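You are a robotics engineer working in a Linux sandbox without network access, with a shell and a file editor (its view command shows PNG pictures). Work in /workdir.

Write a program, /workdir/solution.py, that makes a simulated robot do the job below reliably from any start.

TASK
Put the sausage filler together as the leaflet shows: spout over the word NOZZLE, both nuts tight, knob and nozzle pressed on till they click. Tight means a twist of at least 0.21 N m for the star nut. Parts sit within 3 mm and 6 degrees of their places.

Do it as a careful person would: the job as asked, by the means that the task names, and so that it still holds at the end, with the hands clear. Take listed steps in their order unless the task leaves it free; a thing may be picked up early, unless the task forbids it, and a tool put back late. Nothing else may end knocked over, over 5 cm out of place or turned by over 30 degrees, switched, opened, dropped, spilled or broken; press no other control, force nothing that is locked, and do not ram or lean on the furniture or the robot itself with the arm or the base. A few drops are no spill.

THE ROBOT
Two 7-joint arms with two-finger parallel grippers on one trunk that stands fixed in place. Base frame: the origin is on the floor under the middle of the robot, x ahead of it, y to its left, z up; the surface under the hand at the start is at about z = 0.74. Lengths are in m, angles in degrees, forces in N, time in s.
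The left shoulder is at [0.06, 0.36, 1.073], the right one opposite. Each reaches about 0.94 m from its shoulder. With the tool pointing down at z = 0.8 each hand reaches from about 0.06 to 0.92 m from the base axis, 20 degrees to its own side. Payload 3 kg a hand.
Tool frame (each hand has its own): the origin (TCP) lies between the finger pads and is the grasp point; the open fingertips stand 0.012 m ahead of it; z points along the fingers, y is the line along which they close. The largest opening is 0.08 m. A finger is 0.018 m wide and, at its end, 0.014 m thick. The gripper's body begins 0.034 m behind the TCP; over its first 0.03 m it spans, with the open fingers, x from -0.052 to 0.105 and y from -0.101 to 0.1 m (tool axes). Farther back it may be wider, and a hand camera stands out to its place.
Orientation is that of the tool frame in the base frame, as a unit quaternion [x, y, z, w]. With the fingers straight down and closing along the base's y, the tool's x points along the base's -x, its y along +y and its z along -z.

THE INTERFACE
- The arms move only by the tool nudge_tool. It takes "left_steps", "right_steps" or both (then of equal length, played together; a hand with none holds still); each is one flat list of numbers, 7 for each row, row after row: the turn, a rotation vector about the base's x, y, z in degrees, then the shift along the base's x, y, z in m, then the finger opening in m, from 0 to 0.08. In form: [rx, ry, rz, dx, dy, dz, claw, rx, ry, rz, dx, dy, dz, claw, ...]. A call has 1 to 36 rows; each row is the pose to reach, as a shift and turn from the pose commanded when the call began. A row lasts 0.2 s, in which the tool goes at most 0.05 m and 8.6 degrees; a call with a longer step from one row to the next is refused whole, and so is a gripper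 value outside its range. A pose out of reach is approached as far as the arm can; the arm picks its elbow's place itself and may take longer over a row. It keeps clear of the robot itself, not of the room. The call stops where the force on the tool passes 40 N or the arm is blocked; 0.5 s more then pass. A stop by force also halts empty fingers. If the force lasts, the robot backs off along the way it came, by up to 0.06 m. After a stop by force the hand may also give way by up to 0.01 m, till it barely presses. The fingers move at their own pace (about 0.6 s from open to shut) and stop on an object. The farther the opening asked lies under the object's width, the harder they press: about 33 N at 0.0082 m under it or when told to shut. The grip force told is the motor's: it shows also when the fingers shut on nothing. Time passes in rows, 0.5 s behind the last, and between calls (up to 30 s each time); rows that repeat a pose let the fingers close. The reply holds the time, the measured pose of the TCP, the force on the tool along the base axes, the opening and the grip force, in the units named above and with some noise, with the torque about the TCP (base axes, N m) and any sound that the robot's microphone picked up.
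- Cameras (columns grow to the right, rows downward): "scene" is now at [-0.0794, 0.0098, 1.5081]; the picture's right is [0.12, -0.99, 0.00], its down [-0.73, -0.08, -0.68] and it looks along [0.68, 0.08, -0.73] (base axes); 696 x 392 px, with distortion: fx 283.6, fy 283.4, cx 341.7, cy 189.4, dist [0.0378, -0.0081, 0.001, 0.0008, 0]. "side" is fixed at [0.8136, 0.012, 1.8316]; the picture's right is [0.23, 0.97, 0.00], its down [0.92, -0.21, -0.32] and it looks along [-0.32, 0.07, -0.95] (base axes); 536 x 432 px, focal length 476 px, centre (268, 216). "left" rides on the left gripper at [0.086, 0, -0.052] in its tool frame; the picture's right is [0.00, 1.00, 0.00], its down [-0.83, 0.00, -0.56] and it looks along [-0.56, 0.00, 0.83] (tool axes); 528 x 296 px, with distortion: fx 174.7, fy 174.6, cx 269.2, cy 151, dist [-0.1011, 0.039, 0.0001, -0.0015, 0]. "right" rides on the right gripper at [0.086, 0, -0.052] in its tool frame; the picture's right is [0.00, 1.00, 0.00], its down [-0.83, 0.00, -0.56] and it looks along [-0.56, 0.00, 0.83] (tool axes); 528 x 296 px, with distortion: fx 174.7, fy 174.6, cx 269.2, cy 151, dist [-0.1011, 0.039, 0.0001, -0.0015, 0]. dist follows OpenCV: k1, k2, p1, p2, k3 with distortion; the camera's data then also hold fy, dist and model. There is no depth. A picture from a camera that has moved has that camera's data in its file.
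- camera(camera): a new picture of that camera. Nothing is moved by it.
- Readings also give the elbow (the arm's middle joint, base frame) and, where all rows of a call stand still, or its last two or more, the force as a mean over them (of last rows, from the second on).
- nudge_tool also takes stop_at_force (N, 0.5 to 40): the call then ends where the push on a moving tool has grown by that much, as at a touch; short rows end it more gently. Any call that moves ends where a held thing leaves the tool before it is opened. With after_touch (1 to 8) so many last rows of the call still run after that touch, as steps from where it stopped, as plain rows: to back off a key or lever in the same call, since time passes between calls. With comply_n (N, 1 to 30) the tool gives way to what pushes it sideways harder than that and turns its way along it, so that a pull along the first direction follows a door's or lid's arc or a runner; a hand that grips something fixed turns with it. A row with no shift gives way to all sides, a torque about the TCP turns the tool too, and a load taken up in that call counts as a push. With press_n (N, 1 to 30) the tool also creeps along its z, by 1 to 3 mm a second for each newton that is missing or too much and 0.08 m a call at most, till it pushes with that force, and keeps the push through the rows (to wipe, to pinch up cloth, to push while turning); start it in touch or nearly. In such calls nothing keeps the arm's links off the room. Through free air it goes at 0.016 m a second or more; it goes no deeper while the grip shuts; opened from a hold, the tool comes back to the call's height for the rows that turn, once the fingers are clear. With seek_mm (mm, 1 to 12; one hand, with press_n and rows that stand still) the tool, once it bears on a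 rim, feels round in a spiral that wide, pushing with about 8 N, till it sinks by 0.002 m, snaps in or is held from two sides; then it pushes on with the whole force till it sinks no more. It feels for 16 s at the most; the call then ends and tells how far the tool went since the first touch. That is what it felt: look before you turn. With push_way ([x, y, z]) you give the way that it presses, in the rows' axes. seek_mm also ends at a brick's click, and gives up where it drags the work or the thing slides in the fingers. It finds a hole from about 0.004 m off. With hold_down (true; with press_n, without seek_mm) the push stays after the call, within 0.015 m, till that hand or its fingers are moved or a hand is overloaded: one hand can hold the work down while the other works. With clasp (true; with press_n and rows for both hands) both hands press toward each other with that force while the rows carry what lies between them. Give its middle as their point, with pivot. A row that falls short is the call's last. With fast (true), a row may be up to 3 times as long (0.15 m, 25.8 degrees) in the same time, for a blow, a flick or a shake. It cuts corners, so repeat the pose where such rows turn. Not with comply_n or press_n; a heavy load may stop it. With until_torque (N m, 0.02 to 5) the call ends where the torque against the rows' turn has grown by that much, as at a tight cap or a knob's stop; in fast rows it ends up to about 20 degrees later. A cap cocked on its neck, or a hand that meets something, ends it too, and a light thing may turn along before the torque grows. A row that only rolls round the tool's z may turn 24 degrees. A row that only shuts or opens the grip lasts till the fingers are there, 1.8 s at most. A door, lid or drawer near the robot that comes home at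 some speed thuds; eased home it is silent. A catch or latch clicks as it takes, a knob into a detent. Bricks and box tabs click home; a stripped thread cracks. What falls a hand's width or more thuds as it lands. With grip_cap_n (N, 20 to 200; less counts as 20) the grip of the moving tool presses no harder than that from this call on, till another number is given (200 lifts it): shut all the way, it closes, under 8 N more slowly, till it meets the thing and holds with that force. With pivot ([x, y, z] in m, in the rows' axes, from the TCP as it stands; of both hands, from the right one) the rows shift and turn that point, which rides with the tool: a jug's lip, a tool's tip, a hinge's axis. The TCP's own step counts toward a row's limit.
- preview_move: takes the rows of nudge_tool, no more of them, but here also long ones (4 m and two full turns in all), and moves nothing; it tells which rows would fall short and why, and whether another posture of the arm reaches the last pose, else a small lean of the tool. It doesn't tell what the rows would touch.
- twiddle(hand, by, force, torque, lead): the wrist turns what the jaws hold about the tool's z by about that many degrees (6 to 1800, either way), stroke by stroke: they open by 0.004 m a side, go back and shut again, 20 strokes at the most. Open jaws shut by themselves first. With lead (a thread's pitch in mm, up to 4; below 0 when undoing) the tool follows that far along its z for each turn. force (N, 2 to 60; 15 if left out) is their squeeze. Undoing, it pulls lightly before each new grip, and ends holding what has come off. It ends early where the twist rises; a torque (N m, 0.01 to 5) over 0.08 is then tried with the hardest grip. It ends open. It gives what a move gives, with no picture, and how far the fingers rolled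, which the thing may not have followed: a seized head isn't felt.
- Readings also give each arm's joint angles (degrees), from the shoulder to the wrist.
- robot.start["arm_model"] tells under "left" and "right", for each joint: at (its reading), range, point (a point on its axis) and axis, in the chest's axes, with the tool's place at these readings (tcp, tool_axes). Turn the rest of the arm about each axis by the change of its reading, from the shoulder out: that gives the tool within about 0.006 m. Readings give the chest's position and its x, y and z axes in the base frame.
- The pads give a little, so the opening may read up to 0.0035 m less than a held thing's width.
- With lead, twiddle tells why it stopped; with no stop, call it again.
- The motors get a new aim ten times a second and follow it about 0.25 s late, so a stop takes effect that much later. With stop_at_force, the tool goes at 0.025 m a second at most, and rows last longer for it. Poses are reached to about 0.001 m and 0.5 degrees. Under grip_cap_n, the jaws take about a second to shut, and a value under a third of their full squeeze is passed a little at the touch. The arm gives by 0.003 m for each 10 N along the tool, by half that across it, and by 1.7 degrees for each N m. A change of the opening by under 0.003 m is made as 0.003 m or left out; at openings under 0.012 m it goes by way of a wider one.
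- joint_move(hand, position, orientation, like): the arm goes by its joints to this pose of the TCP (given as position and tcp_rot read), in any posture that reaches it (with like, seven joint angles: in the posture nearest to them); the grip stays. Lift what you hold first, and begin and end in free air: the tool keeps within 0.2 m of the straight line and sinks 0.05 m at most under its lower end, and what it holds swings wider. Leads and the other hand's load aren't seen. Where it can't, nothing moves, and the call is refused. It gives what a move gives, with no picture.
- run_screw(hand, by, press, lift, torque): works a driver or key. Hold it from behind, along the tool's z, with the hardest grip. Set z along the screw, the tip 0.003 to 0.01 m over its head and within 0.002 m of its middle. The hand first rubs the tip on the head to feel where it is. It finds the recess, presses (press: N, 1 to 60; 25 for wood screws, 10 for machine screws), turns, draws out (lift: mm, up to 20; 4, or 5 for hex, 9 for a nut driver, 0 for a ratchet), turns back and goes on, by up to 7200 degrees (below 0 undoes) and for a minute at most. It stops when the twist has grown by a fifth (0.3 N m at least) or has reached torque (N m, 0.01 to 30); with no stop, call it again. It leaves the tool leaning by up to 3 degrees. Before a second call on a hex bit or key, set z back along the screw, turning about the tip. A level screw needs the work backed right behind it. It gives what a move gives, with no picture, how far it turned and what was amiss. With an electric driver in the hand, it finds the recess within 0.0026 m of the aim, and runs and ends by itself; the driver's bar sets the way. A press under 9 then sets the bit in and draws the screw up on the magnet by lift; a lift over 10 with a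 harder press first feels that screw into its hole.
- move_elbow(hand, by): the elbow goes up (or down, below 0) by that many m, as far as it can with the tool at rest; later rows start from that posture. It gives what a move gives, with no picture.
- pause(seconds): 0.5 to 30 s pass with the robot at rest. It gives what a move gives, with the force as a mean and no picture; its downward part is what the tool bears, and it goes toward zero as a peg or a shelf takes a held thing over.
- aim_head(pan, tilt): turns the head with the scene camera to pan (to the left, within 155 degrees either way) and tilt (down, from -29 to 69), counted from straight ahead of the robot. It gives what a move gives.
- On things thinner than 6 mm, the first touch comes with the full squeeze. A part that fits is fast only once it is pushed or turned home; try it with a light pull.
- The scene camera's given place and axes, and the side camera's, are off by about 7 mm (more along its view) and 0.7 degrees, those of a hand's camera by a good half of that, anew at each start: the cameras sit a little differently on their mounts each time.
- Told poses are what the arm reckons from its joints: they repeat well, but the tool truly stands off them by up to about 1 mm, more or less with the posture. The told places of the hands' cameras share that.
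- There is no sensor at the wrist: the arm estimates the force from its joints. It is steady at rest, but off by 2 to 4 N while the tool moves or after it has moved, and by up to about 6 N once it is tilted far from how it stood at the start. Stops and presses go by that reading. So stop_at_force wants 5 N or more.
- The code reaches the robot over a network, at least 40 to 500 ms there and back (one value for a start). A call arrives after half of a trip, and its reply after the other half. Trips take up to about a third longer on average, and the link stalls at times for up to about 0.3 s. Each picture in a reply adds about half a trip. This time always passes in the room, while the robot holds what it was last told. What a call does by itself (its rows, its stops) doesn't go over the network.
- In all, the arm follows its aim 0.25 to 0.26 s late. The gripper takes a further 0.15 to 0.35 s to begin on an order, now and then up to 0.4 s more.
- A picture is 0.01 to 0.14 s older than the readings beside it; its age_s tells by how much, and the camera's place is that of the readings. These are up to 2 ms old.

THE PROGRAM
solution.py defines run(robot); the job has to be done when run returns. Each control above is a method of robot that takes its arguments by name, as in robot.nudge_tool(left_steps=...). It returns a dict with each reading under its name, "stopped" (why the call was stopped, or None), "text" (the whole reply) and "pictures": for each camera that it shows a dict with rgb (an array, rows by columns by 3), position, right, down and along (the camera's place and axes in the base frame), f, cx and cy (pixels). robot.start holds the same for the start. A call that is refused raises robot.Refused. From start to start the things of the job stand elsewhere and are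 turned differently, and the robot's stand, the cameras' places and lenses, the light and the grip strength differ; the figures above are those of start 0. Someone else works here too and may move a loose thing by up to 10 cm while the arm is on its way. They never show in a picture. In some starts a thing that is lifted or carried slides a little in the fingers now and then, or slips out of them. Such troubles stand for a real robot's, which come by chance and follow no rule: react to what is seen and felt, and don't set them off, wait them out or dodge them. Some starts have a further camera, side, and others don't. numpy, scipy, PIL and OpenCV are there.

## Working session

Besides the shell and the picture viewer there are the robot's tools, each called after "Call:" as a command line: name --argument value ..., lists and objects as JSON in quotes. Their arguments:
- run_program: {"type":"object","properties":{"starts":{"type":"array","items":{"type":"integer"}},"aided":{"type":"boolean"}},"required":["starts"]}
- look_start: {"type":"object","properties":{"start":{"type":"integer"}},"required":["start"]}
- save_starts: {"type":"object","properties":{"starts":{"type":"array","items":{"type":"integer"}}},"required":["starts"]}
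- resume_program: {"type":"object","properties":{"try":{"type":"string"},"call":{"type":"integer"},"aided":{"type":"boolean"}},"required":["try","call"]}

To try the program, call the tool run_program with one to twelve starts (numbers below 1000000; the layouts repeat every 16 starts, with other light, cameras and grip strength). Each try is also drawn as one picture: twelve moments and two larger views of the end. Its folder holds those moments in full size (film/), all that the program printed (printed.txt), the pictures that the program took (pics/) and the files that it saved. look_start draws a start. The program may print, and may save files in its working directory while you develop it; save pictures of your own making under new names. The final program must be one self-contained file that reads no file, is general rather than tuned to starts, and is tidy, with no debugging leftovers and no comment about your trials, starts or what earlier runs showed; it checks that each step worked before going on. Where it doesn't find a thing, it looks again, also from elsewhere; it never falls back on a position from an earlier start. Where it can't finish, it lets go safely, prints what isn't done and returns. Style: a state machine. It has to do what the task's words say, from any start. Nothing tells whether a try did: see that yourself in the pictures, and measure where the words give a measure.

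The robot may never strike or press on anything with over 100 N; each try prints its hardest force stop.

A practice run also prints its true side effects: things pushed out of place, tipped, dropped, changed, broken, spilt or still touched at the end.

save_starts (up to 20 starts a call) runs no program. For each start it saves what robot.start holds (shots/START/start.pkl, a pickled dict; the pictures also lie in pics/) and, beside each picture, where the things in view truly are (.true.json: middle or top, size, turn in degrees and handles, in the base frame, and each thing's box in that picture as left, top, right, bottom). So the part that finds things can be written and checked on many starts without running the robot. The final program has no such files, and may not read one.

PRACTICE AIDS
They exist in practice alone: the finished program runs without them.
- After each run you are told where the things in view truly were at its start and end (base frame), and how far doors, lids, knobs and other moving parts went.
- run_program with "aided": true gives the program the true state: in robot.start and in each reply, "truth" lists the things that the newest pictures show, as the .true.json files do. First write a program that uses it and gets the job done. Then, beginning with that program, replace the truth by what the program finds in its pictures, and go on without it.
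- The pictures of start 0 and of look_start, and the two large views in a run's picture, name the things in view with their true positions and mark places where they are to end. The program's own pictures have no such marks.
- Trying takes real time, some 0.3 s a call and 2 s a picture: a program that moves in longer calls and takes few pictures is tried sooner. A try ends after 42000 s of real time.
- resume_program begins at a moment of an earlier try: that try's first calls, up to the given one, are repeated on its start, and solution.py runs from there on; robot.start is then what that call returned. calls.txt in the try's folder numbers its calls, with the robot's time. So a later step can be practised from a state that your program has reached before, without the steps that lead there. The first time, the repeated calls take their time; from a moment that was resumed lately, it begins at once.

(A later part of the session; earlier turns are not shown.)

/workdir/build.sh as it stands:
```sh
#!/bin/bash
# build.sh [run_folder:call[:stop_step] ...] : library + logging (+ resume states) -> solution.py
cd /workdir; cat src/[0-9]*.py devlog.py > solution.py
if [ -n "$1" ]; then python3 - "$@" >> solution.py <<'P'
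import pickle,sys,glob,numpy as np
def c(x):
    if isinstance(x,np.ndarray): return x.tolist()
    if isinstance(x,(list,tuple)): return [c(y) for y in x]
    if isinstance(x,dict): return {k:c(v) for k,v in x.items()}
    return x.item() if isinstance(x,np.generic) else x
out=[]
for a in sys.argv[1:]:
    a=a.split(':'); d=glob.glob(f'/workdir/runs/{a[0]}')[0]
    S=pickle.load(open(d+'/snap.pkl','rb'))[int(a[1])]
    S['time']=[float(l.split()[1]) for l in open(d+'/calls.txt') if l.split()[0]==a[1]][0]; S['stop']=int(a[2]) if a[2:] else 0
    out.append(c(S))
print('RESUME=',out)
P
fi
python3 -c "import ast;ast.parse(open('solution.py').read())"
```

```bash
cd /workdir; cat src/50_worker.py; cat devlog.py
```

```text
# ---------------------------------------------------------------- moving and looking

SEEN = 0.16
TOUCH = 7.0
# For the left hand, mirrored for the right: the spot looked at (from the stand), yaw, tilt, distance and opening.
SURVEY_VIEWS = [((-0.04, 0.34), 0, 20, 0.33, 0.08), ((0.02, 0.36), 45, 15, 0.33, 0.05), ((-0.08, 0.28), -70, 15, 0.33, 0.02),
                ((0.02, 0.08), -50, 20, 0.33, 0.065), ((-0.12, 0.08), 0, 25, 0.31, 0.035), ((0.0, 0.12), 0, 0, 0.37, 0.08)]


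class Setback(Exception):
    """Something went other than planned, so that the hands have to come clear and look again."""


class OutOfReach(Setback):
    """The hand met nothing, but can't get to where it was sent."""


class Slip(Setback):
    """The hand has lost its part."""


class Load:
    """A part in a hand: its pose in the tool's frame and the opening at which it is held."""

    def __init__(self, arm, part, held):
        self.arm, self.part, self.held, self.width = arm, part, held, arm.opening
        self.source, self.slips = arm.pose, arm.rig.slips
        self.best, self.landings = 1.0, 0
        part.held = True

    @property
    def pose(self):
        return self.arm.pose @ self.held

    @property
    def lost(self):
        return self.arm.opening < 0.4 * self.width or self.arm.rig.slips > self.slips


class Worker:
    """Moves the arms through the scene and keeps the scene up to date from what they see."""

    def __init__(self, robot):
        self.rig = Rig(robot)
        self.arms = self.rig.arms
        self.hand = self.arms[0]
        self.scene = self.load = None

    # ------------------------------------------------------------ moving

    def other(self, arm):
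        return self.arms[arm is self.arms[0]]

    def mind_load(self):
        if self.load and self.load.lost:
            part = self.load.part
            part.pose = self.load.pose
            part.held, self.load = False, None
            self.scene.drop(part)
            raise Slip(f"the {part.kind} slipped out of the fingers")

    def go(self, arm, *targets, within=3 * MM, **options):
        """Moves through free air."""
        stopped = arm.move(*targets, **options)
        self.mind_load()
        if not stopped and not arm.at(targets[-1], within) and np.linalg.norm(arm.position - targets[-1][:3, 3]) < 0.02:
            stopped = arm.move(targets[-1], **options)
            self.mind_load()
        if stopped:
            if self.scene:
                self.scene.stand.sure = False
                self.scene.struck_at = np.clip(arm.position[2], self.scene.struck_at, self.scene.rods_cleared)
            raise Setback(f"the {arm.side} hand met something")
        if not arm.at(targets[-1], 8 * MM):
            raise OutOfReach(f"the {arm.side} hand can't reach that far")

    def edge_to(self, arm, target):
        """Moves exactly to the target among things, slowly enough to stop at a touch."""
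        self.go(arm, target, within=0.3 * MM, step=5 * MM, spin=3, stop_at_force=10)

    def feel(self, arm, target, force=TOUCH, step=1.5 * MM):
        """Creeps toward the target; tells whether something stopped the hand."""
        stopped = arm.move(target, step=step, spin=2, stop_at_force=force)
        self.mind_load()
        return bool(stopped)

    def travel(self, arm, goal, claw=None, busy=()):
        """Goes to the goal over everything in the scene, with the other arm out of the way unless it is busy."""
        if not busy:
            self.park(self.other(arm))
            self.hand = arm
        self.cross(arm, goal, claw, busy)

    def cross(self, arm, goal, claw=None, busy=()):
        load = self.load if self.load and self.load.arm is arm else None
        arm.claw = arm.claw if claw is None else claw
        if self.scene is None:
            route = [raised(arm.pose, max(1.05 - arm.position[2], 0)), goal, goal]
        else:
            planner = Planner(self.scene, self.arms, load and load.part, busy)
            route = planner.route(arm, goal, [load_box(load.part, load.held)] if load else [])
        if route is None:
            raise OutOfReach(f"the {arm.side} hand has no free way")
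        if self.scene and arm.jams(route[:-1]):
            self.swing_over(arm, route[-2])
        else:
            self.go(arm, *route[:-1])
        if route[-2][2, 3] > goal[2, 3] + 0.1 * MM:
            self.go(arm, goal, step=0.015)

    def swing_over(self, arm, goal):
        """Gets to a goal that needs another posture of the arm, changing to it high over everything."""
        def overhead(tool):
            tools = [raised(tool, max(self.scene.rods_cleared + rise - tool[2, 3], 0)) for rise in (0.2, 0.15, 0.1)]
            return next((high for high in tools if arm.slack(high) > 0.01), tools[-1])

        stopped = arm.move(overhead(arm.pose), step=0.025)
        self.mind_load()
        if stopped or arm.position[2] < self.scene.rods_cleared or arm.swing(overhead(goal)):
            raise OutOfReach(f"the {arm.side} arm can't change its posture")
        self.go(arm, goal, step=0.025)

    def park(self, arm, busy=()):
        aside = pose(PARKED * (1, arm.sign, 1), attitude())
        if not arm.at(aside, 0.02):
            try:
                self.cross(arm, aside, busy=busy)
            except OutOfReach:
                if busy or self.scene is None:
                    raise
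                self.swing_over(arm, aside)
            if arm.wound or arm.joints[1] < 0:
                arm.swing(arm.pose)

    def let_go(self, way=EZ):
        """Opens the hand and draws it back along the way."""
        arm, part = self.load.arm, self.load.part
        opening, part.pose = self.load.width + PLAY * 0.7, self.load.pose
        part.held, self.load = False, None
        arm.grip(opening)
        if self.feel(arm, shifted(arm.pose, way * 0.045), 12, 5 * MM):
            raise Setback(f"the {arm.side} hand caught on something")

    # ------------------------------------------------------------ looking over the whole place

    def glimpse_stand(self):
        """Roughly where the stand is, by the head's camera."""
        views = [View(self.rig.robot.start["pictures"][camera]) for camera in ("scene", "left", "right")]
        for arm in self.arms:
            self.park(arm)
        for pan in (0, 25, -25):
            self.rig.call("aim_head", pan=pan, tilt=48)
            views.append(View(self.rig.call("camera", camera="scene")["pictures"]["scene"]))
            score, stand = rough_stand(views, BOARD_TOP)
            if score > 0.3:
                return stand
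        raise Setback("the stand is nowhere to be seen")

    def sweep(self, stand):
        """Views of the whole board, a group for each arm."""
        groups = []
        for arm in self.arms:
            groups.append([])
            self.park(self.other(arm))
            for (x, y), yaw, tilt, distance, opening in SURVEY_VIEWS:
                tool = looking_at(stand[:3, 3] + [x, y * arm.sign, 0.022], attitude(yaw * arm.sign, tilt), distance)
                if self.scene is None:
                    self.go(arm, arm.within_reach(tool), claw=opening)
                else:
                    self.cross(arm, arm.within_reach(raised(tool, 0.03)), OPEN)
                groups[-1].append(arm.look())
        return groups

    def calibrate(self, groups):
        """Learns how the hands' cameras sit and what they make of grey; gives the stand's pose."""
        mounts = [rough_mount(views[:3]) for views in groups]
        for mount, views in zip(mounts, groups):
            for view in views:
                view.remount(mount)
        near = [view for views in groups for view in views[3:5]]
        stand = rough_stand(near, BOARD_TOP)[1]
        stand = search(SHAPES["stand"], [spun(stand, yaw) for yaw in range(-4, 5, 2)], near,
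                       lattice((8 * MM, MM), (8 * MM, MM), (0, 1)))[0]
        mounts, stand = calibrate(groups, mounts, stand)
        if agreement(SHAPES["stand"], stand, near) < SURE:
            raise Setback("the stand doesn't show clearly")
        band = lattice((0.085, 0.005), (0.12, 0.005), (0, 1))
        band = apply(stand, band[np.max(np.abs(band[:, :2]) - SHAPES["stand"].high[:2], 1) > 0.01])
        for arm, mount in zip(self.arms, mounts):
            arm.mount = mount
        self.balance(groups, band)
        return facing_the_word(near, stand)

    def balance(self, groups, points):
        """Takes the colour at these points of the board for each camera's grey."""
        for arm, views in zip(self.arms, groups):
            arm.grey = views[0].grey + np.median(np.vstack([view.tones(points[view.sees(points)]) for view in views]), 0)
            for view in views:
                view.grey = arm.grey.astype(np.float32)

    def take_stock(self, groups, stand):
        """Builds the scene from the survey's views."""
        views = groups[0] + groups[1]
        board = find_board(views, stand)
        board = spun(board, 180) if board[0, 0] < 0 else board
        self.balance(groups, apply(board, lattice((0.14, 0.02), (0.4, 0.02), (0, 1))))
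        scene = Scene(board, find_leaflet(groups[0][3:] + groups[1][3:], board), stand)
        mosaic = Mosaic(views, *scene.bounds)
        for kind in [*list(LOOKS)[1:], "nut"]:
            place, score = find(kind, mosaic, scene, scene.others())
            thing = Thing(kind, scene.grounded(kind, place) if score > SEEN else None)
            thing.sure = score > SURE and thing.tilt < 25
            if kind == "holder":
                scene.fixtures += [thing] * bool(score > SEEN)
            else:
                scene.loose.append(thing)
            if f"{kind} rests" in SHAPES and thing.pose is not None and place[2, 3] > scene.board_top + 4 * MM:
                axes = place if kind == "bar" else board
                scene.fixtures.append(Thing(f"{kind} rests", pose([*place[:2, 3], scene.board_top], axes[:3, :3])))
        return scene

    # ------------------------------------------------------------ looking at one thing

    def views_of(self, points, part, count):
        """New views of these points of the part, from different sides."""
        views, points = [], points[::len(points) // 40 + 1]
        for arm, tool in Planner(self.scene, self.arms).viewpoints(points, self.scene.others(part), count):
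            try:
                self.travel(arm, tool, OPEN)
            except OutOfReach:
                continue
            views.append(arm.look())
        return views

    def look_closely(self, part):
        """Looks for a loose part round where it was last seen; tells how well it showed."""
        scene, score = self.scene, 0.0
        for _ in range(0 if part.pose is None else 2):
            height = scene.board_top + 0.02 if part.fell else min(part.middle[2], part.pose[2, 3] + 0.01)
            centre, spread = np.r_[np.clip(part.middle[:2], *scene.bounds), height], 0.06 if part.fell else 0.01
            views = self.views_of(centre + lattice((spread, spread), (spread, spread), (0, 1)), part, 3 + part.fell)
            if not views:
                break
            others = scene.others(part)
            found = [settle(part.kind, part.pose, views, others)]
            if found[0][1] < SURE:
                mosaic = Mosaic(views, *np.clip([centre[:2] - 0.16, centre[:2] + 0.16], *scene.bounds))
                found.append(find(part.kind, mosaic, scene, others))
            if part.fell and max(score for _, score in found) < SURE:
                found += [settle(part.kind, guess, views, others) for guess in perched(part, centre, views[:3], scene)]
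            place, score = max(found, key=lambda candidate: candidate[1])
            if score < SEEN:
                break
            fell, part.fell, part.pose = part.fell, False, scene.grounded(part.kind, place)
            part.pose = robot_side_up(part)
            if flat(part.middle - centre) < 0.04 and not fell:
                break
        return score

    def look_everywhere(self, part, mistaken):
        """Takes the likeliest place on the whole board for the part's, other than the mistaken ones."""
        groups = self.sweep(self.scene.stand.pose)
        views = groups[0] + groups[1]
        self.track_stand(views)
        part.fell = False
        part.pose = find(part.kind, Mosaic(views, *self.scene.bounds), self.scene,
                         self.scene.others(part) + [(part.shape, place) for place in mistaken])[0]

    def follow(self, part, views, least, wary):
        """Refines a loose part's place; tells whether the newest view still shows it there, at least so well.

        If wary, it must not show clearly better anywhere near either.
        """
        others = self.scene.others(part)
        prior = leeway([3 * MM, 3 * MM, 0.02 * MM], [0.02, 0.02, 5]) if part.square else leeway([3 * MM, 3 * MM, 0.7 * MM], 4)
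        place = fit(part.shape, part.pose, views, prior, others)
        nearby = search(part.shape, [part.pose], views[-1:], lattice((0.02, 0.001), (0.02, 0.001), (0, 1)), others)[0]
        score, rival = (agreement(part.shape, t, views[-1:], others) for t in (place, fit(part.shape, nearby, views[-1:], prior, others)))
        part.sure = score > (max(least, 0.8 * rival) if wary else 0.6 * least)
        if part.sure:
            part.pose = place
        return part.sure

    def notice_changes(self, view, part):
        """Doubts the other loose parts that this view should show clearly and doesn't."""
        for thing in self.scene.loose:
            if thing is not part and thing.sure and flat(thing.middle - part.middle) < 0.25:
                others = self.scene.others(thing)
                if view.sees(apply(thing.pose, thing.shape.cloud), others).mean() > 0.8:
                    place = fit(thing.shape, thing.pose, [view], leeway([2 * MM, 2 * MM, MM], [0.1, 0.1, 3]), others, most=120)
                    thing.sure = merit(thing.kind, place, [view], others) > 0.6 * SEEN

    def track_stand(self, views, all_round=True):
        """Refines the place of the stand with all that is on it; tells whether the views show it there.

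        Views from only one side don't tell its turn finely, so that is kept unless the stand has slid.
        """
        scene = self.scene
        filler = Assembly([(thing.shape, thing.pose) for thing in scene.fitted])
        others = scene.others(*scene.fitted)
        slid = search(filler, [spun(scene.stand.pose, yaw) for yaw in range(-9, 10, 3)], views,
                      lattice((0.022, 0.002), (0.022, 0.002), (0, 1)), others, 50)[0]
        place, slid = (fit(filler, guess, views, leeway([3 * MM, 3 * MM, 0.3 * MM], [0.02, 0.02, degrees]), others)
                       for guess, degrees in ((scene.stand.pose, 2 if all_round else 0.1), (slid, 2)))
        score, rival = (agreement(filler, t, views, others) for t in (place, slid))
        if rival > 1.1 * score:
            place, score = slid, rival
        scene.stand.sure = score > 0.3
        if scene.stand.sure:
            scene.move_stand(place)
        return scene.stand.sure

    def refind_stand(self):
        """Looks for the stand afresh, taking it to be turned by less than a right angle."""
        scene = self.scene
        groups = self.sweep(scene.stand.pose)
        near = groups[0][3:] + groups[1][3:]
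        score, place = rough_stand(near, scene.board_top)
        if score > 0.1:
            scene.move_stand(max(place, spun(place, 180), key=lambda t: t[:3, 0] @ scene.stand.pose[:3, 0]))
        return self.track_stand(near)

    def see_load(self, view):
        """Refines how the held part sits in the hand, where it may have slid or turned between the pads."""
        load, axes = self.load, view.tool[:3, :3]
        shape, others = load.part.shape, self.scene.others(load.part)
        expected = view.tool @ load.held
        pads = inverse(load.held)[:3, 3]

        def fitted(guess, degrees):
            place = fit(shape, guess, [view], leeway([2 * MM, MM, MM], degrees, axes), others, pivot=pads)
            return agreement(shape, place, [view], others), place

        score, place = fitted(expected, [0.5, 1, 3])
        if score < 0.9 * load.best:
            guesses = [turned(expected, turn(axes[:, 1], tilt), view.tool[:3, 3]) for tilt in range(-30, 31, 3)]
            shifts = lattice((9 * MM, MM), (0, 1), (12 * MM, MM)) @ axes.T
            slid = max((fitted(guess, [1, 3, 3]) for guess in search(shape, guesses, [view], shifts, others)[:4]),
                       key=lambda found: found[0])
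            if slid[0] > 1.1 * score:
                score, place = slid
        load.best = max(load.best, score) if load.best < 1 else score
        load.held, load.part.pose, view.carried = inverse(view.tool) @ place, place, [(shape, place)]
        return score

# ---- development logging
import pickle, traceback, time as _time, sys as _sys
np.set_printoptions(precision=4, suppress=True, linewidth=170)
T0=_time.time(); LOG=[]; LOGF=open('log.txt','w'); JOB=[None]; JF=open('joints.txt','w',buffering=1)
def note(*a):
    print(*a,file=LOGF); LOGF.flush()
def mm(v): return np.round(np.asarray(v)*1e3,1)
def show(p): return 'None' if p is None else f"{mm(p[:3,3])} ax{np.round(p[:3,2],3)} yaw{heading(p[:3,0]):.1f}"
_call=Rig.call
def _logged(self,tool,**kw):
    r=_call(self,tool,**kw)
    self.n=getattr(self,'n',0)+1
    if r.get('truth'): self.truth=r['truth']
    side='left' if ('left_steps' in kw or kw.get('hand')=='left' or kw.get('camera')=='left') else 'right'
    if tool=='camera':
        c=kw['camera']; arm=getattr(self,c,None); j=JOB[0]
        things=[(t.kind,None if t.pose is None else t.pose.copy(),w) for w,g in (('fix',j.scene.fixtures),('fit',j.scene.fitted),('loose',j.scene.loose)) for t in g] if j and j.scene else []
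        if LOG: LOG[-1].setdefault('after',things)
        LOG.append(dict(n=self.n,side=c,pic=r['pictures'][c],tool=arm and arm.pose,opening=arm and arm.opening,mount=arm and arm.mount,grey=arm and arm.grey,truth=r.get('truth'),things=things,held=j and j.load and (j.load.part.kind,j.load.held.copy())))
        note(f'#{self.n} camera {c} [{len(LOG)-1}]')
    elif tool=='preview_move':
        if 'every row' not in r['text']: note(f"#{self.n} preview {r['text'][:260]}")
    else:
        std=('time','left_','right_','chest','head pan','left joints','right joints','truth')
        extra=' | '.join(l for l in r['text'].split('\n') if not l.startswith(std+('stops so far',))).replace('; the commanded pose now lies on the row\'s line, as far along as the tool got','').replace('the force on the tool changed by as much as was asked','TOUCH')
        o=' '.join(f'{k}={round(v,2) if isinstance(v,float) else v}' for k,v in kw.items() if not k.endswith('steps') and k not in('hand','push_way'))
        note(f"#{self.n} t{r.get('time'):.0f} {tool[:3]} {side[0]} {o or ''} p{mm(r.get(side+'_position'))} F{r.get(side+'_contact_force')} w{r.get(side+'_width')} {'Mz'+str(r.get(side+'_moment')[2])+' G'+str(r.get(side+'_finger_force')) if JOB[0].done in (6,7) else ''} {extra[:300]}")
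        print(self.n,side[0],np.round(r.get(side+'_position'),3),np.round(r.get(side+'_joint angles')).astype(int),np.round(r.get(side+'_elbow'),2),file=JF)
    return r
Rig.call=_logged
NAMES={'head':'outlet head','ring':'sealing ring','barrel':'filler barrel','plunger':'plunger','bar':'cross bar','bush':'guide bush','nut':'star nut','knob':'plunger knob','nozzle':'filling nozzle','stand':'filler stand'}
def terr(j,t):
    T=[x for x in getattr(j.rig,'truth',[]) if x['name']==NAMES.get(t.kind)]
    if not T or t.pose is None: return ''
    x=min(T,key=lambda x:np.linalg.norm(np.array(x['centre'])-t.middle)); return f"err{np.round((t.middle-x['centre'])*1e3)} tilt{t.tilt:.0f}/{x['tilt']}"+(f" tyaw{x['yaw']+90}" if t.kind in('head','stand') else '')
def _wrap(cls,name,after):
    f=getattr(cls,name)
    def g(self,*a,**k):
        r=f(self,*a,**k); after(self,r,*a); return r
    setattr(cls,name,g)
def _state(name):
    f=getattr(Job,name)
    def g(self):
        if name not in ('plan',): note(f'== {name.upper()} step{self.done} {self.part.kind if self.part else ""}'+(f' {self.choice.arm.side} direct={self.choice.direct} cost{self.choice.cost:.1f} room{self.choice.room*1e3:.0f} lean{angle((self.part.pose@self.choice.grasp.pose)[:3,2],-EZ):.0f} w{self.choice.grasp.width*1e3:.0f}' if name=='pick' else ''))
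        if name=='plan':
            SNAP[self.rig.n]=snap(self)
            note(f'== PLAN step{self.done} after call {self.rig.n}'); print('wall',self.done,round(_time.time()-T0),'cpu',round(_time.process_time()),file=JF)
        try: return f(self)
        except (Setback,self.rig.robot.Refused) as e: note('!! SETBACK',e); raise
        except Exception: note(traceback.format_exc()); raise
    setattr(Job,name,g)
SNAP={}
def snap(j):
    s=j.scene; return dict(done=j.done,board=s.board,arms=[(a.mount,a.grey,a.offset,a.claw) for a in j.arms],things=[(t.kind,None if t.pose is None else t.pose.copy(),w,t.sure) for w,g in (('fix',s.fixtures),('fit',s.fitted),('loose',s.loose)) for t in g])
for _s in State:
    if _s is not State.END: _state(_s.name.lower())
SCORES=[]
def _spy(name):
    f=globals()[name]
    def g(*a,**k):
        r=f(*a,**k); SCORES.append((name[0],r)); return r
    globals()[name]=g
_spy('merit'); _spy('agreement')
def last(c): return next((round(float(v),2) for n,v in SCORES[::-1] if n==c),None)
_wrap(Worker,'follow',lambda j,r,p,v,l,w: note('  follow',p.kind,[round(float(v),2) for n,v in SCORES[-2:]],show(p.pose),terr(j,p)))
_wrap(Worker,'look_closely',lambda j,r,p: note('  closely',p.kind,r>SEEN,round(r,2),show(p.pose),terr(j,p)))
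_wrap(Worker,'see_load',lambda j,r,v: note(f'  load {r:.2f}',show(j.load.held),terr(j,j.load.part)))
_wrap(Worker,'track_stand',lambda j,r,v,*a: note('  stand',r,[round(float(v),2) for n,v in SCORES[-2:]],show(j.scene.stand.pose),terr(j,j.scene.stand)))
_wrap(Worker,'notice_changes',lambda j,r,v,p: [note('  doubt',t.kind,terr(j,t)) for t in j.scene.loose if not t.sure])
_wrap(Worker,'take_stock',lambda j,r,*a: [note('  stock',t.kind,t.sure,show(t.pose)) for t in r.fitted+r.fixtures+r.loose])
_wrap(Job,'see_seat',lambda j,r,v: note('  base',show(j.scene.base(j.step).pose)))
_wrap(Job,'way_left',lambda j,r,p: j.step.kind=='nut' and not j.load or note(f'  left {r*1e3:.1f}',mm((inverse(j.scene.seat(j.step))@p)[:2,3])))
_wrap(Job,'check',lambda j,r: note('  check',r.name,terr(j,j.part)))
_wrap(Job,'locate',lambda j,r,s,p,v: note(f'  locate {p.kind} {r[1]:.2f} off',show(inverse(j.scene.seat(s))@r[0]),len(v)))
_wrap(Job,'see_nut',lambda j,r,a,n: note(f'  nut gap {r[0]*1e3:.1f} spin {r[1]%72:.0f}'))
def prove(j,nut):
    arm=j.reach_round(nut); s0=j.see_nut(arm,nut)[1]; start=j.stroke_start(arm,nut)
    j.go(arm,start,within=0.5*MM,claw=NUT_OPENING); m=[arm.reading('moment')[2]]
    arm.grip(0.0); m.append(arm.reading('moment')[2]); start=arm.pose; a=[]
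    for k in range(1,9):
        arm.play([spun(start,1.2*k)]*3); m.append(arm.reading('moment')[2]); a.append(round(turn_between(arm.pose,start),1))
        if abs(m[-1]-m[1])>0.5: break
    arm.grip(NUT_OPENING); m.append(arm.reading('moment')[2])
    note('PROVE',m,a,'turned',round(wrap(j.see_nut(arm,nut)[1]-s0,72),1))
    j.go(arm,raised(arm.pose,0.04),step=0.015)
_adv=Job.advance
def _advance(j):
    if j.done==7:
        for nut in [t for t in j.scene.fitted if t.kind=='nut']+[j.part]: prove(j,nut)
    return _adv(j)
Job.advance=_advance
RESUME=None
def run(robot):
    j=JOB[0]=Job(robot); j.rig.n=0
    if RESUME:
        R=min(RESUME,key=lambda R:abs(R['time']-robot.start['time']))
        if R.get('stop'):
            _plan=j.plan
            j.plan=lambda: State.END if j.done>=R['stop'] else _plan()
        g={w:[] for w in('fix','fit','loose')}
        for k,p,w,s in R['things']: t=Thing(k,None if p is None else np.array(p)); t.sure=s; g[w].append(t)
        sc=Scene(np.array(R['board']),g['fix'][0].pose,g['fit'][0].pose); sc.fixtures,sc.fitted,sc.loose,sc.stand=g['fix'],g['fit'],g['loose'],g['fit'][0]
        for a,(m,gr,o,c) in zip(j.arms,R['arms']): a.mount,a.grey,a.offset,a.claw=np.array(m),np.array(gr),np.array(o),c
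        j.done=R['done']
        def sv(): j.scene=sc; return State.PLAN
        j.survey=sv
    try: j.run()
    except Exception: note(traceback.format_exc()); print(traceback.format_exc()[-600:])
    finally: pickle.dump(LOG,open('log.pkl','wb')); pickle.dump(SNAP,open('snap.pkl','wb'))
```

```bash
cd /workdir; cat src/40_arm.py src/30_scene.py; cat t44.py
```

```text
# ---------------------------------------------------------------- arms

DOWN = np.diag([-1.0, 1.0, -1.0])
OPEN = 0.08
UPPER_ARM, FOREARM = 0.3266, 0.3928
# Where the left hand waits, and the middle of its arm's links then; mirrored for the right.
PARKED = np.array([0.62, 0.58, 1.07])
PARKED_LINKS = np.vstack([np.linspace([0.06, 0.36, 1.07], [0.19, 0.4, 1.37], 8), np.linspace([0.19, 0.4, 1.37], [0.6, 0.57, 1.28], 10)])


def attitude(yaw=0.0, tilt=0.0):
    """The tool's axes. At yaw 0 the camera is on the robot's side; a tilt of 34 makes it look straight down."""
    return turn(EZ, yaw) @ turn(EY, tilt) @ DOWN


def looking_at(target, rotation, distance):
    return pose(target - rotation @ apply(CAMERA, EZ * distance), rotation)


class Arm:
    """One arm with its gripper and camera. Its readings come from the rig's latest reply."""

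    def __init__(self, rig, side):
        self.rig, self.side = rig, side
        self.sign = 1 if side == "left" else -1
        self.claw = OPEN
        self.mount, self.grey = np.zeros(7), np.zeros(3)
        self.offset = np.zeros(3)
        chest = pose(rig.readings["chest position"], np.array(rig.readings["chest axes"]).T)
        self.shoulder = apply(chest, rig.readings["arm_model"][side]["point"][0])
        # A camera may be told to stand farther along its view than its usual place.
        usual = self.pose @ CAMERA
        ahead = (rig.readings["pictures"][side]["position"][2] - usual[2, 3]) / usual[2, 2]
        self.ahead = ahead if abs(ahead) > 0.8 * MM else 0.0

    def reading(self, name):
        return self.rig.readings[f"{self.side}_{name}"]

    @property
    def pose(self):
        return pose(self.position, Rotation.from_quat(self.reading("tcp_rot")).as_matrix())

    @property
    def position(self):
        return self.reading("position") + self.offset

    @property
    def opening(self):
        return self.reading("width")

    @property
    def joints(self):
        return self.reading("joint angles")

    @property
    def force(self):
        return np.array(self.reading("contact_force"), float)

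    def split(self, tool):
        """A pose's attitude as a lean from the vertical and a yaw, the yaw within the wrist's range."""
        lean = swing(-EZ, tool[:3, 2])
        middle = heading(tool[:3, 3] - self.shoulder) - 45.0 * self.sign
        return rotvec(lean), middle + wrap(heading(lean.T @ tool[:3, 1]) - 90 - middle)

    def wrist(self, tool):
        """With the elbow up: the wrist's frame (the tool's, x toward the forearm) and the forearm's (z toward the elbow)."""
        knuckle = centre = apply(tool, [0, 0, -0.21])
        for _ in range(3):
            span, way = np.linalg.norm(centre - self.shoulder), unit(centre - self.shoulder)
            along = (UPPER_ARM ** 2 - FOREARM ** 2 + span ** 2) / (2 * span)
            elbow = self.shoulder + way * along + unit(EZ - way * way[2]) * math.sqrt(max(UPPER_ARM ** 2 - along ** 2, 0))
            across = unit(np.cross(tool[:3, 2], elbow - knuckle))
            centre = knuckle + 0.088 * np.cross(across, tool[:3, 2])
        return (pose(tool[:3, 3], frame_of(across, tool[:3, 2])),
                pose(centre, frame_of(-across * self.sign, unit(elbow - centre))))

    def slack(self, tool):
        """How far the pose lies within the arm's reach and clear of the waiting arm, in m; a joint's degree counts as a mm."""
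        wrist, forearm = self.wrist(tool)
        reach, elbow = forearm[:3, 3] - self.shoulder, apply(forearm, EZ * FOREARM) - self.shoulder
        span, bearing = np.linalg.norm(reach), heading(reach)
        roll = -heading(wrist[:3, :3].T @ tool[:3, 0])
        yaw = self.split(tool)[1] - heading(tool[:3, 3] - self.shoulder)
        spare = min(160 - abs(wrap(roll + 45 * self.sign)), 160 - abs(yaw + 45 * self.sign),
                    145 - angle(wrist[:3, 1], level(bearing + 90)))
        apart = np.linalg.norm(PARKED_LINKS * (1, -self.sign, 1) - apply(tool, [0, 0, -0.21]), axis=1).min()
        return min(UPPER_ARM + FOREARM - 0.015 - span, span - 0.2, spare * MM, elbow @ level(bearing) + 0.25, apart - 0.2)

    def within_reach(self, tool):
        """The pose, drawn toward the middle of the arm's range as far as it has to be."""
        inward = unit((self.shoulder + 0.45 * EX - tool[:3, 3]) * (1, 1, 0))
        tools = [shifted(tool, inward * by) for by in np.arange(0, 0.2, 0.01)]
        return next((near for near in tools if self.slack(near) > 0.025), tools[-1])

    def awkwardness(self, tool):
        """A cost for rolling the wrist and the forearm far from their middles and for reaching over to the other arm's side."""
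        bearing = heading(tool[:3, 3] - self.shoulder)
        roll, twist = self.split(tool)[1] - bearing + 25 * self.sign, angle(self.wrist(tool)[0][:3, 1], level(bearing + 90))
        return (roll / 110) ** 2 + (twist / 90) ** 2 + max(0.05 - self.sign * tool[1, 3], 0) * 5

    def boxes(self, tool, opening):
        """The fingers, the hand, the wrist and the forearm at this pose."""
        half = opening / 2 / MM
        fingers = [box(x0, x1, side * (half + y0), side * (half + y1), z0, z1)
                   for x0, x1, y0, y1, z0, z1 in FINGER_BOXES for side in (1, -1)]
        wrist, forearm = self.wrist(tool)
        return placed(tool, fingers + HAND_BOXES) + placed(wrist, WRIST_BOXES) + placed(forearm, FOREARM_BOXES)

    def line(self, start, end, step=0.04, spin=7.5):
        """Poses from start to end, at most one row's way apart. The wrist turns the way that its stops allow."""
        (lean0, yaw0), (lean1, yaw1), now = self.split(start), self.split(end), self.split(self.pose)[1]
        if abs(wrap(yaw0 - now)) < 30:
            rolled = heading(self.position - self.shoulder) + self.sign * self.joints[6]
            yaw0 = rolled + wrap(yaw0 - rolled)
        if abs(wrap(yaw1 - yaw0)) < 30:
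            yaw1 = yaw0 + wrap(yaw1 - yaw0)
        sweep = math.hypot(math.degrees(np.linalg.norm(lean1 - lean0)), yaw1 - yaw0) * 1.1
        count = max(1, math.ceil(np.linalg.norm(end[:3, 3] - start[:3, 3]) / step), math.ceil(sweep / spin))
        return [pose(start[:3, 3] + (end[:3, 3] - start[:3, 3]) * s,
                     Rotation.from_rotvec(lean0 + (lean1 - lean0) * s).as_matrix() @ attitude(yaw0 + (yaw1 - yaw0) * s))
                for s in np.arange(1, count + 1) / count]

    def at(self, target, within):
        return np.linalg.norm(self.position - target[:3, 3]) < within and turn_between(self.pose, target) < 4

    def rows(self, poses):
        here = self.pose
        return {f"{self.side}_steps": [float(v) for t in poses for v in (
            *np.degrees(rotvec(t[:3, :3] @ here[:3, :3].T)), *(t[:3, 3] - here[:3, 3]), self.claw)]}

    def stretch(self, poses):
        """As many of the first poses as one call can take."""
        here = self.pose
        return poses[:([turn_between(here, t) > 150 for t in poses[:36]] + [True]).index(True, 1)]

    def play(self, poses, **options):
        """Runs through the poses, as far as the arm follows them; tells why it stopped, or None."""
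        while True:
            first = self.stretch(poses)
            stopped = self.rig.call("nudge_tool", **self.rows(first), **options)["stopped"]
            if stopped or len(first) == len(poses) or not self.at(first[-1], 8 * MM):
                return stopped
            poses = self.line(self.pose, poses[len(first)]) + poses[len(first) + 1:]

    def path(self, targets, step=0.04, spin=7.5):
        """Rows through the targets, with a halt at each so that no corner is cut."""
        poses = [self.pose]
        for target in targets:
            poses += self.line(poses[-1], target, step, spin) + [target]
        return poses[1:]

    def move(self, *targets, claw=None, step=0.04, spin=7.5, **options):
        self.claw = self.claw if claw is None else float(np.clip(claw, 0, OPEN))
        return self.play(self.path(targets, step, spin), **options)

    def jams(self, targets):
        """Whether a joint would come to its end on setting out through the targets."""
        return "at its end" in self.rig.call("preview_move", **self.rows(self.stretch(self.path(targets))))["text"]

    def grip(self, claw, **options):
        self.claw = float(np.clip(claw, 0, OPEN))
        self.play([self.pose] * 3, **options)

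    def push(self, force, way, seconds=3.0, **options):
        """Presses along the way with this force."""
        return self.play([self.pose] * round(seconds / 0.2), press_n=float(force), push_way=[float(v) for v in way], **options)

    def relax(self, way):
        """Takes back the push that a press along the way has left."""
        give = 0.25 * MM * (1 + (way @ self.pose[:3, 2]) ** 2)
        self.move(shifted(self.pose, -way * give * max(-self.force @ way - 1, 0)), step=4 * MM)

    @property
    def wound(self):
        """Whether the shoulder and the upper arm have turned far against each other."""
        return abs(self.joints[0]) > 75 or abs(self.joints[2]) > 60

    def swing(self, target):
        """Goes by the joints, through free air, into a posture in which they all have room to turn."""
        bearing = heading(target[:3, 3] - self.shoulder)
        like = [-self.sign * bearing - 10, 20, 10, 95, 0, 65, self.sign * (self.split(target)[1] - bearing)]
        return self.rig.call("joint_move", hand=self.side, position=(target[:3, 3] - self.offset).tolist(),
                             orientation=Rotation.from_matrix(target[:3, :3]).as_quat().tolist(),
                             like=[float(degrees) for degrees in like])["stopped"]

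    def look(self):
        picture = self.rig.call("camera", camera=self.side)["pictures"][self.side]
        position = picture["position"] - self.ahead * np.array(picture["along"])
        view = View({**picture, "position": position}, self.mount, self.opening, self.grey)
        self.offset = view.tool[:3, 3] - self.reading("position")
        return view


class Rig:
    """The robot's interface, with the latest readings and sounds."""

    def __init__(self, robot):
        self.robot = robot
        self.readings = dict(robot.start)
        self.clicks = self.slips = 0
        self.left, self.right = Arm(self, "left"), Arm(self, "right")
        self.arms = (self.left, self.right)

    def call(self, tool, **arguments):
        reply = getattr(self.robot, tool)(**arguments)
        self.readings.update(reply)
        self.clicks += any(line.startswith("heard") and ("snap" in line or "click" in line) for line in reply["text"].split("\n"))
        self.slips += "left the tool" in reply["text"]
        return reply


# ---------------------------------------------------------------- room to move

def box(x0, x1, y0, y1, z0, z1):
    """A box from its bounds in mm, as the pose of its middle and its half extents."""
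    return at_mm((x0 + x1) / 2, (y0 + y1) / 2, (z0 + z1) / 2), np.abs([x1 - x0, y1 - y0, z1 - z0]) * MM / 2


def drum(radius, z0, z1, frame=np.eye(4)):
    """A cylinder along the frame's z, in mm. It serves wherever a box does."""
    return frame @ at_mm(0, 0, (z0 + z1) / 2), np.array([radius, abs(z1 - z0) / 2]) * MM


def placed(t, boxes):
    return [(t @ middle, half) for middle, half in boxes]


def gap(points, boxes):
    """The least distance from the points to the boxes, below zero inside them; 0.05 at the most."""
    least = 0.05
    for middle, half in boxes:
        out = np.abs((points - middle[:3, 3]) @ middle[:3, :3])
        out = (out if len(half) == 3 else np.c_[np.hypot(out[:, 0], out[:, 1]), out[:, 2]]) - half
        far = out.max(1)
        near = far < least
        if near.any():
            least = min(least, np.min(np.linalg.norm(np.maximum(out[near], 0), axis=1) + np.minimum(far[near], 0)))
    return least


def wires(boxes):
    """Points along the boxes' edges."""
    return np.vstack([apply(middle, BOX_EDGES * half if len(half) == 3 else DRUM_EDGES * half[[0, 0, 1]])
                      for middle, half in boxes])


BOX_EDGES = np.unique([np.roll([s, a, b], k) for k in range(3) for a in (-1, 1) for b in (-1, 1)
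                       for s in np.linspace(-1, 1, 7)], axis=0)
DRUM_EDGES = np.array([level(a) + EZ * z for a in range(0, 360, 20) for z in (-1, 0, 1)])
FINGERTIP = 12 * MM
FINGER_BOXES = [(-9, 9, 0, 15, -5, 12), (-10, 10, 0, 22, -14, -5), (-11, 11, 0, 27, -42, -14)]
HAND_BOXES = [box(-17, 17, -102, 102, -46, -34.5), box(-26, 26, -102, 102, -92, -44), box(-32, 32, -102, 102, -105, -88),
              box(-52, 0, -16, 16, -92, -45), box(74, 107, -14, 14, -92, -49), box(0, 100, -14, 14, -110, -72),
              box(-45, 45, -90, 90, -150, -100)]
WRIST_BOXES = [drum(46, -295, -100), box(0, 88, -45, 45, -262, -158)]
FOREARM_BOXES = [drum(53, -50, 95, at_mm(0, 0, 0, turn(EX, -90))), drum(42, 95, 130, at_mm(0, 0, 0, turn(EX, -90))),
                 box(-42, 42, 40, 122, 0, 180), drum(58, 180, 330)]
# Nearer than this there is no table, only the robot itself.
TABLE_EDGE = 0.22
LEAFLET_FACE = (at_mm(-96.5, 0, 0, turn(EY, 20)) @ at_mm(15, 0, 141), np.array([15, 210, 141]) * MM)


class Thing:
    """A part or a fixture, where it was last seen."""

    def __init__(self, kind, place):
        self.kind, self.shape, self.pose = kind, SHAPES[kind], place
        self.sure, self.held, self.fell = True, False, False
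        self.failed = []

    @property
    def middle(self):
        return apply(self.pose, self.shape.middle)

    @property
    def tilt(self):
        return angle(self.pose[:3, 2], EZ)

    @property
    def square(self):
        """Whether it stands or lies as it does on a level floor."""
        return self.tilt < 1 or abs(self.tilt - LYING.get(self.kind, 0)) < 0.5


def resting(kind, tilt, yaw, where=(0.0, 0.0, 0.0)):
    """The part at this tilt toward this heading, with its middle over the point and its lowest spot level with it."""
    shape = SHAPES[kind]
    rotation = turn(EZ, yaw) @ turn(EY, tilt) @ turn(EZ, 180 if tilt else 0)
    foot = np.r_[(rotation @ shape.middle)[:2], (shape.points @ rotation[2]).min()]
    return pose(np.asarray(where) - foot, rotation)


def robot_side_up(part):
    """The part's pose; for the barrel, which is the same either way round, the one that is easiest to stand up."""
    axis = part.pose[:3, 2]
    if part.kind == "barrel" and axis @ (EZ - 0.3 * EX) < 0:
        return part.pose @ pose(EZ * part.shape.high[2], turn(EX, 180))
    return part.pose


class Scene:
    """What is known of the work place."""

    def __init__(self, board, leaflet, stand):
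        self.board, self.stand = board, Thing("stand", stand)
        self.fixtures, self.loose, self.fitted = [Thing("leaflet", leaflet)], [], [self.stand]
        self.floors = placed(board, [box(-160, 160, -430, 430, -50, 0), box(-900, 900, -900, 900, -200, -12)])
        self.walls = placed(leaflet, [LEAFLET_FACE])
        self.board_top = board[2, 3]
        self.table_top = self.board_top + SHAPES["board"].low[2]
        self.rods_cleared = self.board_top + 0.215
        self.struck_at = self.board_top
        self.bounds = np.array([TABLE_EDGE, board[1, 3] - 0.6]), board[:2, 3] + [0.34, 0.6]

    def within_board(self, points):
        """How far the points lie within the board's edge, seen from above."""
        return np.min(SHAPES["board"].high[:2] - np.abs(apply(inverse(self.board), points)[..., :2]), -1)

    def others(self, *without):
        return [(thing.shape, thing.pose) for thing in self.fixtures + self.fitted + self.loose
                if thing.pose is not None and not thing.held and thing not in without]

    def cloud(self, *without):
        return np.vstack([apply(place, shape.cloud) for shape, place in self.others(*without)])

    def grounded(self, kind, place):
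        """The pose of a part that stands upright or lies at length, set on the floor under it."""
        middle, tilt = apply(place, SHAPES[kind].middle), angle(place[:3, 2], EZ)
        floors = [self.board_top if self.within_board(middle) > 0 else self.table_top]
        if abs(tilt - LYING.get(kind, -90)) < 4:
            lying = resting(kind, LYING[kind], heading(place[:3, 2]), (*middle[:2], floors[0]))
            return lying if np.linalg.norm(apply(lying, SHAPES[kind].middle) - middle) < 3.5 * MM else place
        if f"{kind} rests" in SHAPES:
            away = min([flat(thing.middle - middle) for thing in self.fixtures if thing.kind == f"{kind} rests"], default=0.02)
            floors = floors * bool(away > 0.01) + [self.board_top + SHAPES[f"{kind} rests"].high[2]] * bool(away < 0.05)
        rise = min(np.array(floors) - place[2, 3], key=abs)
        return raised(place, rise) if tilt < 1 and -6 * MM < rise < 4.5 * MM else place

    def drop(self, part):
        """Takes it that the part has fallen from its pose to somewhere about there."""
        part.pose = raised(part.pose, self.board_top - apply(part.pose, part.shape.cloud)[:, 2].min())
        part.sure, part.fell = False, True

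    def unknown_top(self):
        """How high something may stand at a place that isn't known."""
        return max([self.struck_at] + [self.board_top + thing.shape.high[2] for thing in self.loose
                                       if not (thing.sure or thing.held)])

    def loose_top(self):
        """The height of the tallest loose part. An empty hand crosses above it, wherever it may stand by now."""
        return max([self.unknown_top()] + [apply(thing.pose, thing.shape.cloud)[:, 2].max() for thing in self.loose
                                           if thing.pose is not None])

    def base(self, step):
        return next(thing for thing in self.fitted if thing.kind == step.base)

    def seat(self, step):
        return self.base(step).pose @ step.seat

    def move_stand(self, place):
        change = place @ inverse(self.stand.pose)
        for thing in self.fitted:
            thing.pose = rigid(change @ thing.pose)

    def after(self, steps, parts):
        """The scene as it will be once these parts are fitted."""
        later = copy.copy(self)
        later.loose, later.fitted = [thing for thing in self.loose if thing not in parts], list(self.fitted)
        for step in steps:
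            later.fitted.append(Thing(step.kind, later.seat(step)))
        return later


# lookout + loaded routes on true scenes
exec(open('/workdir/dev.py').read())
for k in map(int,sys.argv[1:]):
    sc,rig=true_scene(k); j=Job(FakeRobot(k)); j.scene=sc
    for a in j.arms: put(a,pose(PARKED*(1,a.sign,1),attitude()),0.08)
    out=[]
    for n,step in enumerate(STEPS[:9]):
        j.done=n; part=j.parts_in_order()[0]; pl=Planner(sc,j.arms,part); plan=pl.plan(step,True)
        if plan:
            t=time.time(); arm=plan.arm; held=held_by(plan.grasp); put(arm,raised(part.pose@plan.grasp.pose,0.04),plan.grasp.width); arm.claw=0
            j.load=Load(arm,part,held); pl=Planner(sc,j.arms,part); j.rotation=pl.seating(arm,step,held)[1][:3,:3]
            over=j.tool_for(step.clear+0.015); w=pl.lookout(arm,over,held); r=pl.route(arm,w,[load_box(part,held)])
            out.append(f"{step.kind}/{arm.side[0]} {np.round((w[:3,3]-over[:3,3])*1e3).astype(int)} "+('NOROUTE' if r is None else str([int(((x@held)[2,3]-sc.board_top)*1e3) for x in r]))+f" {time.time()-t:.1f}s")
            put(arm,pose(PARKED*(1,arm.sign,1),attitude()),0.08); part.held=False; j.load=None
        part.pose=sc.seat(step); sc.loose.remove(part); sc.fitted.append(part)
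    print(k,'\n   '.join(out),flush=True)
```

```bash
cd /workdir; export OMP_NUM_THREADS=1; ./build.sh; cat dev.py | head -60; time python3 t44.py 0 3 7
```

```text
import glob,pickle,sys,time,json
exec(''.join(open(f).read() for f in sorted(glob.glob('/workdir/src/[0-9]*.py'))))
np.set_printoptions(precision=4, suppress=True, linewidth=170)
def toolpose(r,side): return pose(r[side+'_position'],Rotation.from_quat(r[side+'_tcp_rot']).as_matrix())
def mnt(x): return pose(x[:3],Rotation.from_rotvec(x[3:]).as_matrix())
def overlay(view,items,s=4,pad=12,others=(),box=None,gamma=0.7):
    pts=[]
    for k,(sh,pl) in enumerate(items):
        p,uv,n,rim=outline_in(view,sh,pl,list(others)+[x for j,x in enumerate(items) if j!=k],500); pts.append(uv)
    al=np.vstack(pts) if pts else np.zeros((0,2))
    if box is None:
        if len(al)==0: return np.zeros((20,20,3),np.uint8)
        box=np.r_[np.maximum(al.min(0)-pad,0),np.minimum(al.max(0)+pad,view.size)].astype(int)
    x0,y0,x1,y1=box
    if s is None or s>20: s=min((s or 400)/max(x1-x0,y1-y0),8)
    im=(255*(view.rgb[y0:y1,x0:x1,::-1]/255.)**gamma).astype(np.uint8)
    im=cv2.resize(im,None,fx=s,fy=s,interpolation=cv2.INTER_CUBIC)
    for u in al:
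        q=np.round((u-[x0,y0]+0.5)*s-0.5).astype(int); cv2.rectangle(im,tuple(q),tuple(q+(1 if s>2.5 else 0)),(0,255,0),-1)
    return im[::-1,::-1].copy() if view.tool is not None else im
def sheet(ims,path,width=1600):
    rows=[];cur=[]
    for im in ims:
        if cur and sum(i.shape[1] for i in cur)+im.shape[1]>width: rows.append(cur);cur=[]
        cur.append(im)
    rows.append(cur); out=[]
    W=max(sum(i.shape[1] for i in r) for r in rows)
    for r in rows:
        h=max(i.shape[0] for i in r); a=np.hstack([cv2.copyMakeBorder(i,0,h-i.shape[0],0,0,0) for i in r]); out.append(cv2.copyMakeBorder(a,0,2,0,W-a.shape[1],0))
    cv2.imwrite(path,np.vstack(out))
def refine_profile(shape,obs,reach=2.0,sd=1.0):
    """obs: list of (view,pose,others). prints LS corrections of the profile vertices"""
    offs=np.cumsum([0]+[2*len(l.profile) for l in shape.lathes]); n=offs[-1]; H=np.eye(n)/sd**2; g=np.zeros(n); 
    for v,pl,others in obs:
        P,uv,nr,rim=outline_in(v,shape,pl,others,1500)
        if len(P)==0: continue
        m,tr=v.match(uv,nr,reach); w=tr/(1+(m/(0.5*reach))**2)*0.3
        slope=np.stack([np.sum((v.project(P+1e-4*e)-uv)*nr,1) for e in np.eye(3)],1)*1e4*MM
        loc=apply(inverse(pl),P)
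        for p,sl,mm,ww in zip(loc,slope@pl[:3,:3],m,w):
            best=None
            for li,l in enumerate(shape.lathes):
                q=apply(l.back,p); sc=l.scale[int((math.atan2(q[1],q[0])+np.pi)*360/np.pi)] if not l.round else 1
                rz_=np.array([flat(q)/sc,q[2]]); a=l.profile; b=np.roll(a,-1,0)
                s=np.clip(np.sum((rz_-a)*(b-a),1)/np.maximum(np.sum((b-a)**2,1),1e-12),0,1); d=np.linalg.norm(a+(b-a)*s[:,None]-rz_,axis=1); i=d.argmin()
                if best is None or d[i]<best[0]: best=(d[i],li,i,s[i],l.frame[:3,:3]@unit([q[0],q[1],0])*(1 if l.round else min(sc,1)),l.frame[:3,2])
            _,li,i,s,er,ez=best; J=np.zeros(n); k=len(shape.lathes[li].profile)
            for j,ws in ((i,1-s),((i+1)%k,s)): J[offs[li]+2*j]+=ws*sl@er; J[offs[li]+2*j+1]+=ws*sl@ez
            H+=ww*np.outer(J,J); g+=ww*J*mm
    d=np.linalg.solve(H,g); s=np.sqrt(np.diag(np.linalg.inv(H)))
    for li,l in enumerate(shape.lathes):
        dd=d[offs[li]:offs[li+1]].reshape(-1,2); ss=s[offs[li]:offs[li+1]].reshape(-1,2)
        print('   ',' '.join(f"({p[0]+e[0]:.1f}{'?' if q[0]>0.6*sd else ''},{p[1]+e[1]:.1f}{'?' if q[1]>0.6*sd else ''})" for p,e,q in zip(l.profile/MM,dd,ss)))
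def load(run): return pickle.load(open(glob.glob(f'/workdir/runs/{run}*/log.pkl')[0],'rb'))
def V(e): return View(e['pic'],e['mount'],e['opening'])
def truths(k):
    T={}
    out=[]
    for f in sorted(glob.glob(f'/workdir/shots/{k}/pics/*.true.json')):
        for t in json.load(open(f))['things']:
0 head/l [-60   0  15] [40, 210, 225, 225, 59] 0.2s
   ring/l [-60   0  60] [48, 165, 180, 180, 139] 0.3s
   barrel/l [52 30  0] [40, 210, 225, 225, 79] 0.3s
   plunger/l [52 30  0] [40, 224, 224, 175] 0.3s
   bar/r [60  0  0] [54, 195, 210, 240, 240, 237] 0.6s
   bush/l [-52 -30   0] [135, 165, 237, 237] 0.6s
   nut/r [ 52 -30   0] [135, 195, 204, 204] 0.5s
   nut/r [-58  16   0] [120, 165, 195, 204, 204] 0.7s
   knob/r [ 52 -30   0] [40, 210, 225, 240, 240, 237] 0.5s
3 head/l [-60   0  15] [40, 210, 225, 225, 59] 0.2s
   ring/l [-60   0  60] [48, 180, 180, 139] 0.3s
   barrel/l [-52 -30 120] [40, 225, 225, 210, 199] 0.5s
   plunger/l [52 30  0] [40, 209, 224, 224, 175] 0.3s
   bar/r [-60   0   0] [54, 225, 255, 255, 240, 237] 0.5s
   bush/r [-52  30   0] [40, 210, 237, 237] 0.5s
   nut/r [ 43 -42   0] [40, 60, 195, 204, 204] 0.4s
   nut/l [-52 -30   0] [45, 150, 195, 204, 204] 0.5s
   knob/r [ 52 -30   0] [40, 225, 240, 240, 237] 0.5s
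7 head/l [-60   0  15] [40, 210, 225, 225, 59] 0.2s
   ring/l [-60   0  60] [75, 165, 195, 195, 139] 0.3s
   barrel/l [ 52  30 120] [40, 210, 210, 199] 0.4s
   plunger/l [52 30  0] [40, 209, 224, 224, 175] 0.4s
   bar/r [60  0  0] [54, 195, 210, 240, 240, 237] 0.5s
   bush/r [ 52 -30   0] [45, 210, 237, 237] 0.5s
   nut/r [ 52 -30   0] [150, 165, 204, 204] 0.5s
   nut/r [-52  30   0] [40, 120, 165, 195, 204, 204] 0.6s
real	0m20.993s
user	0m20.874s
sys	0m0.036s
```

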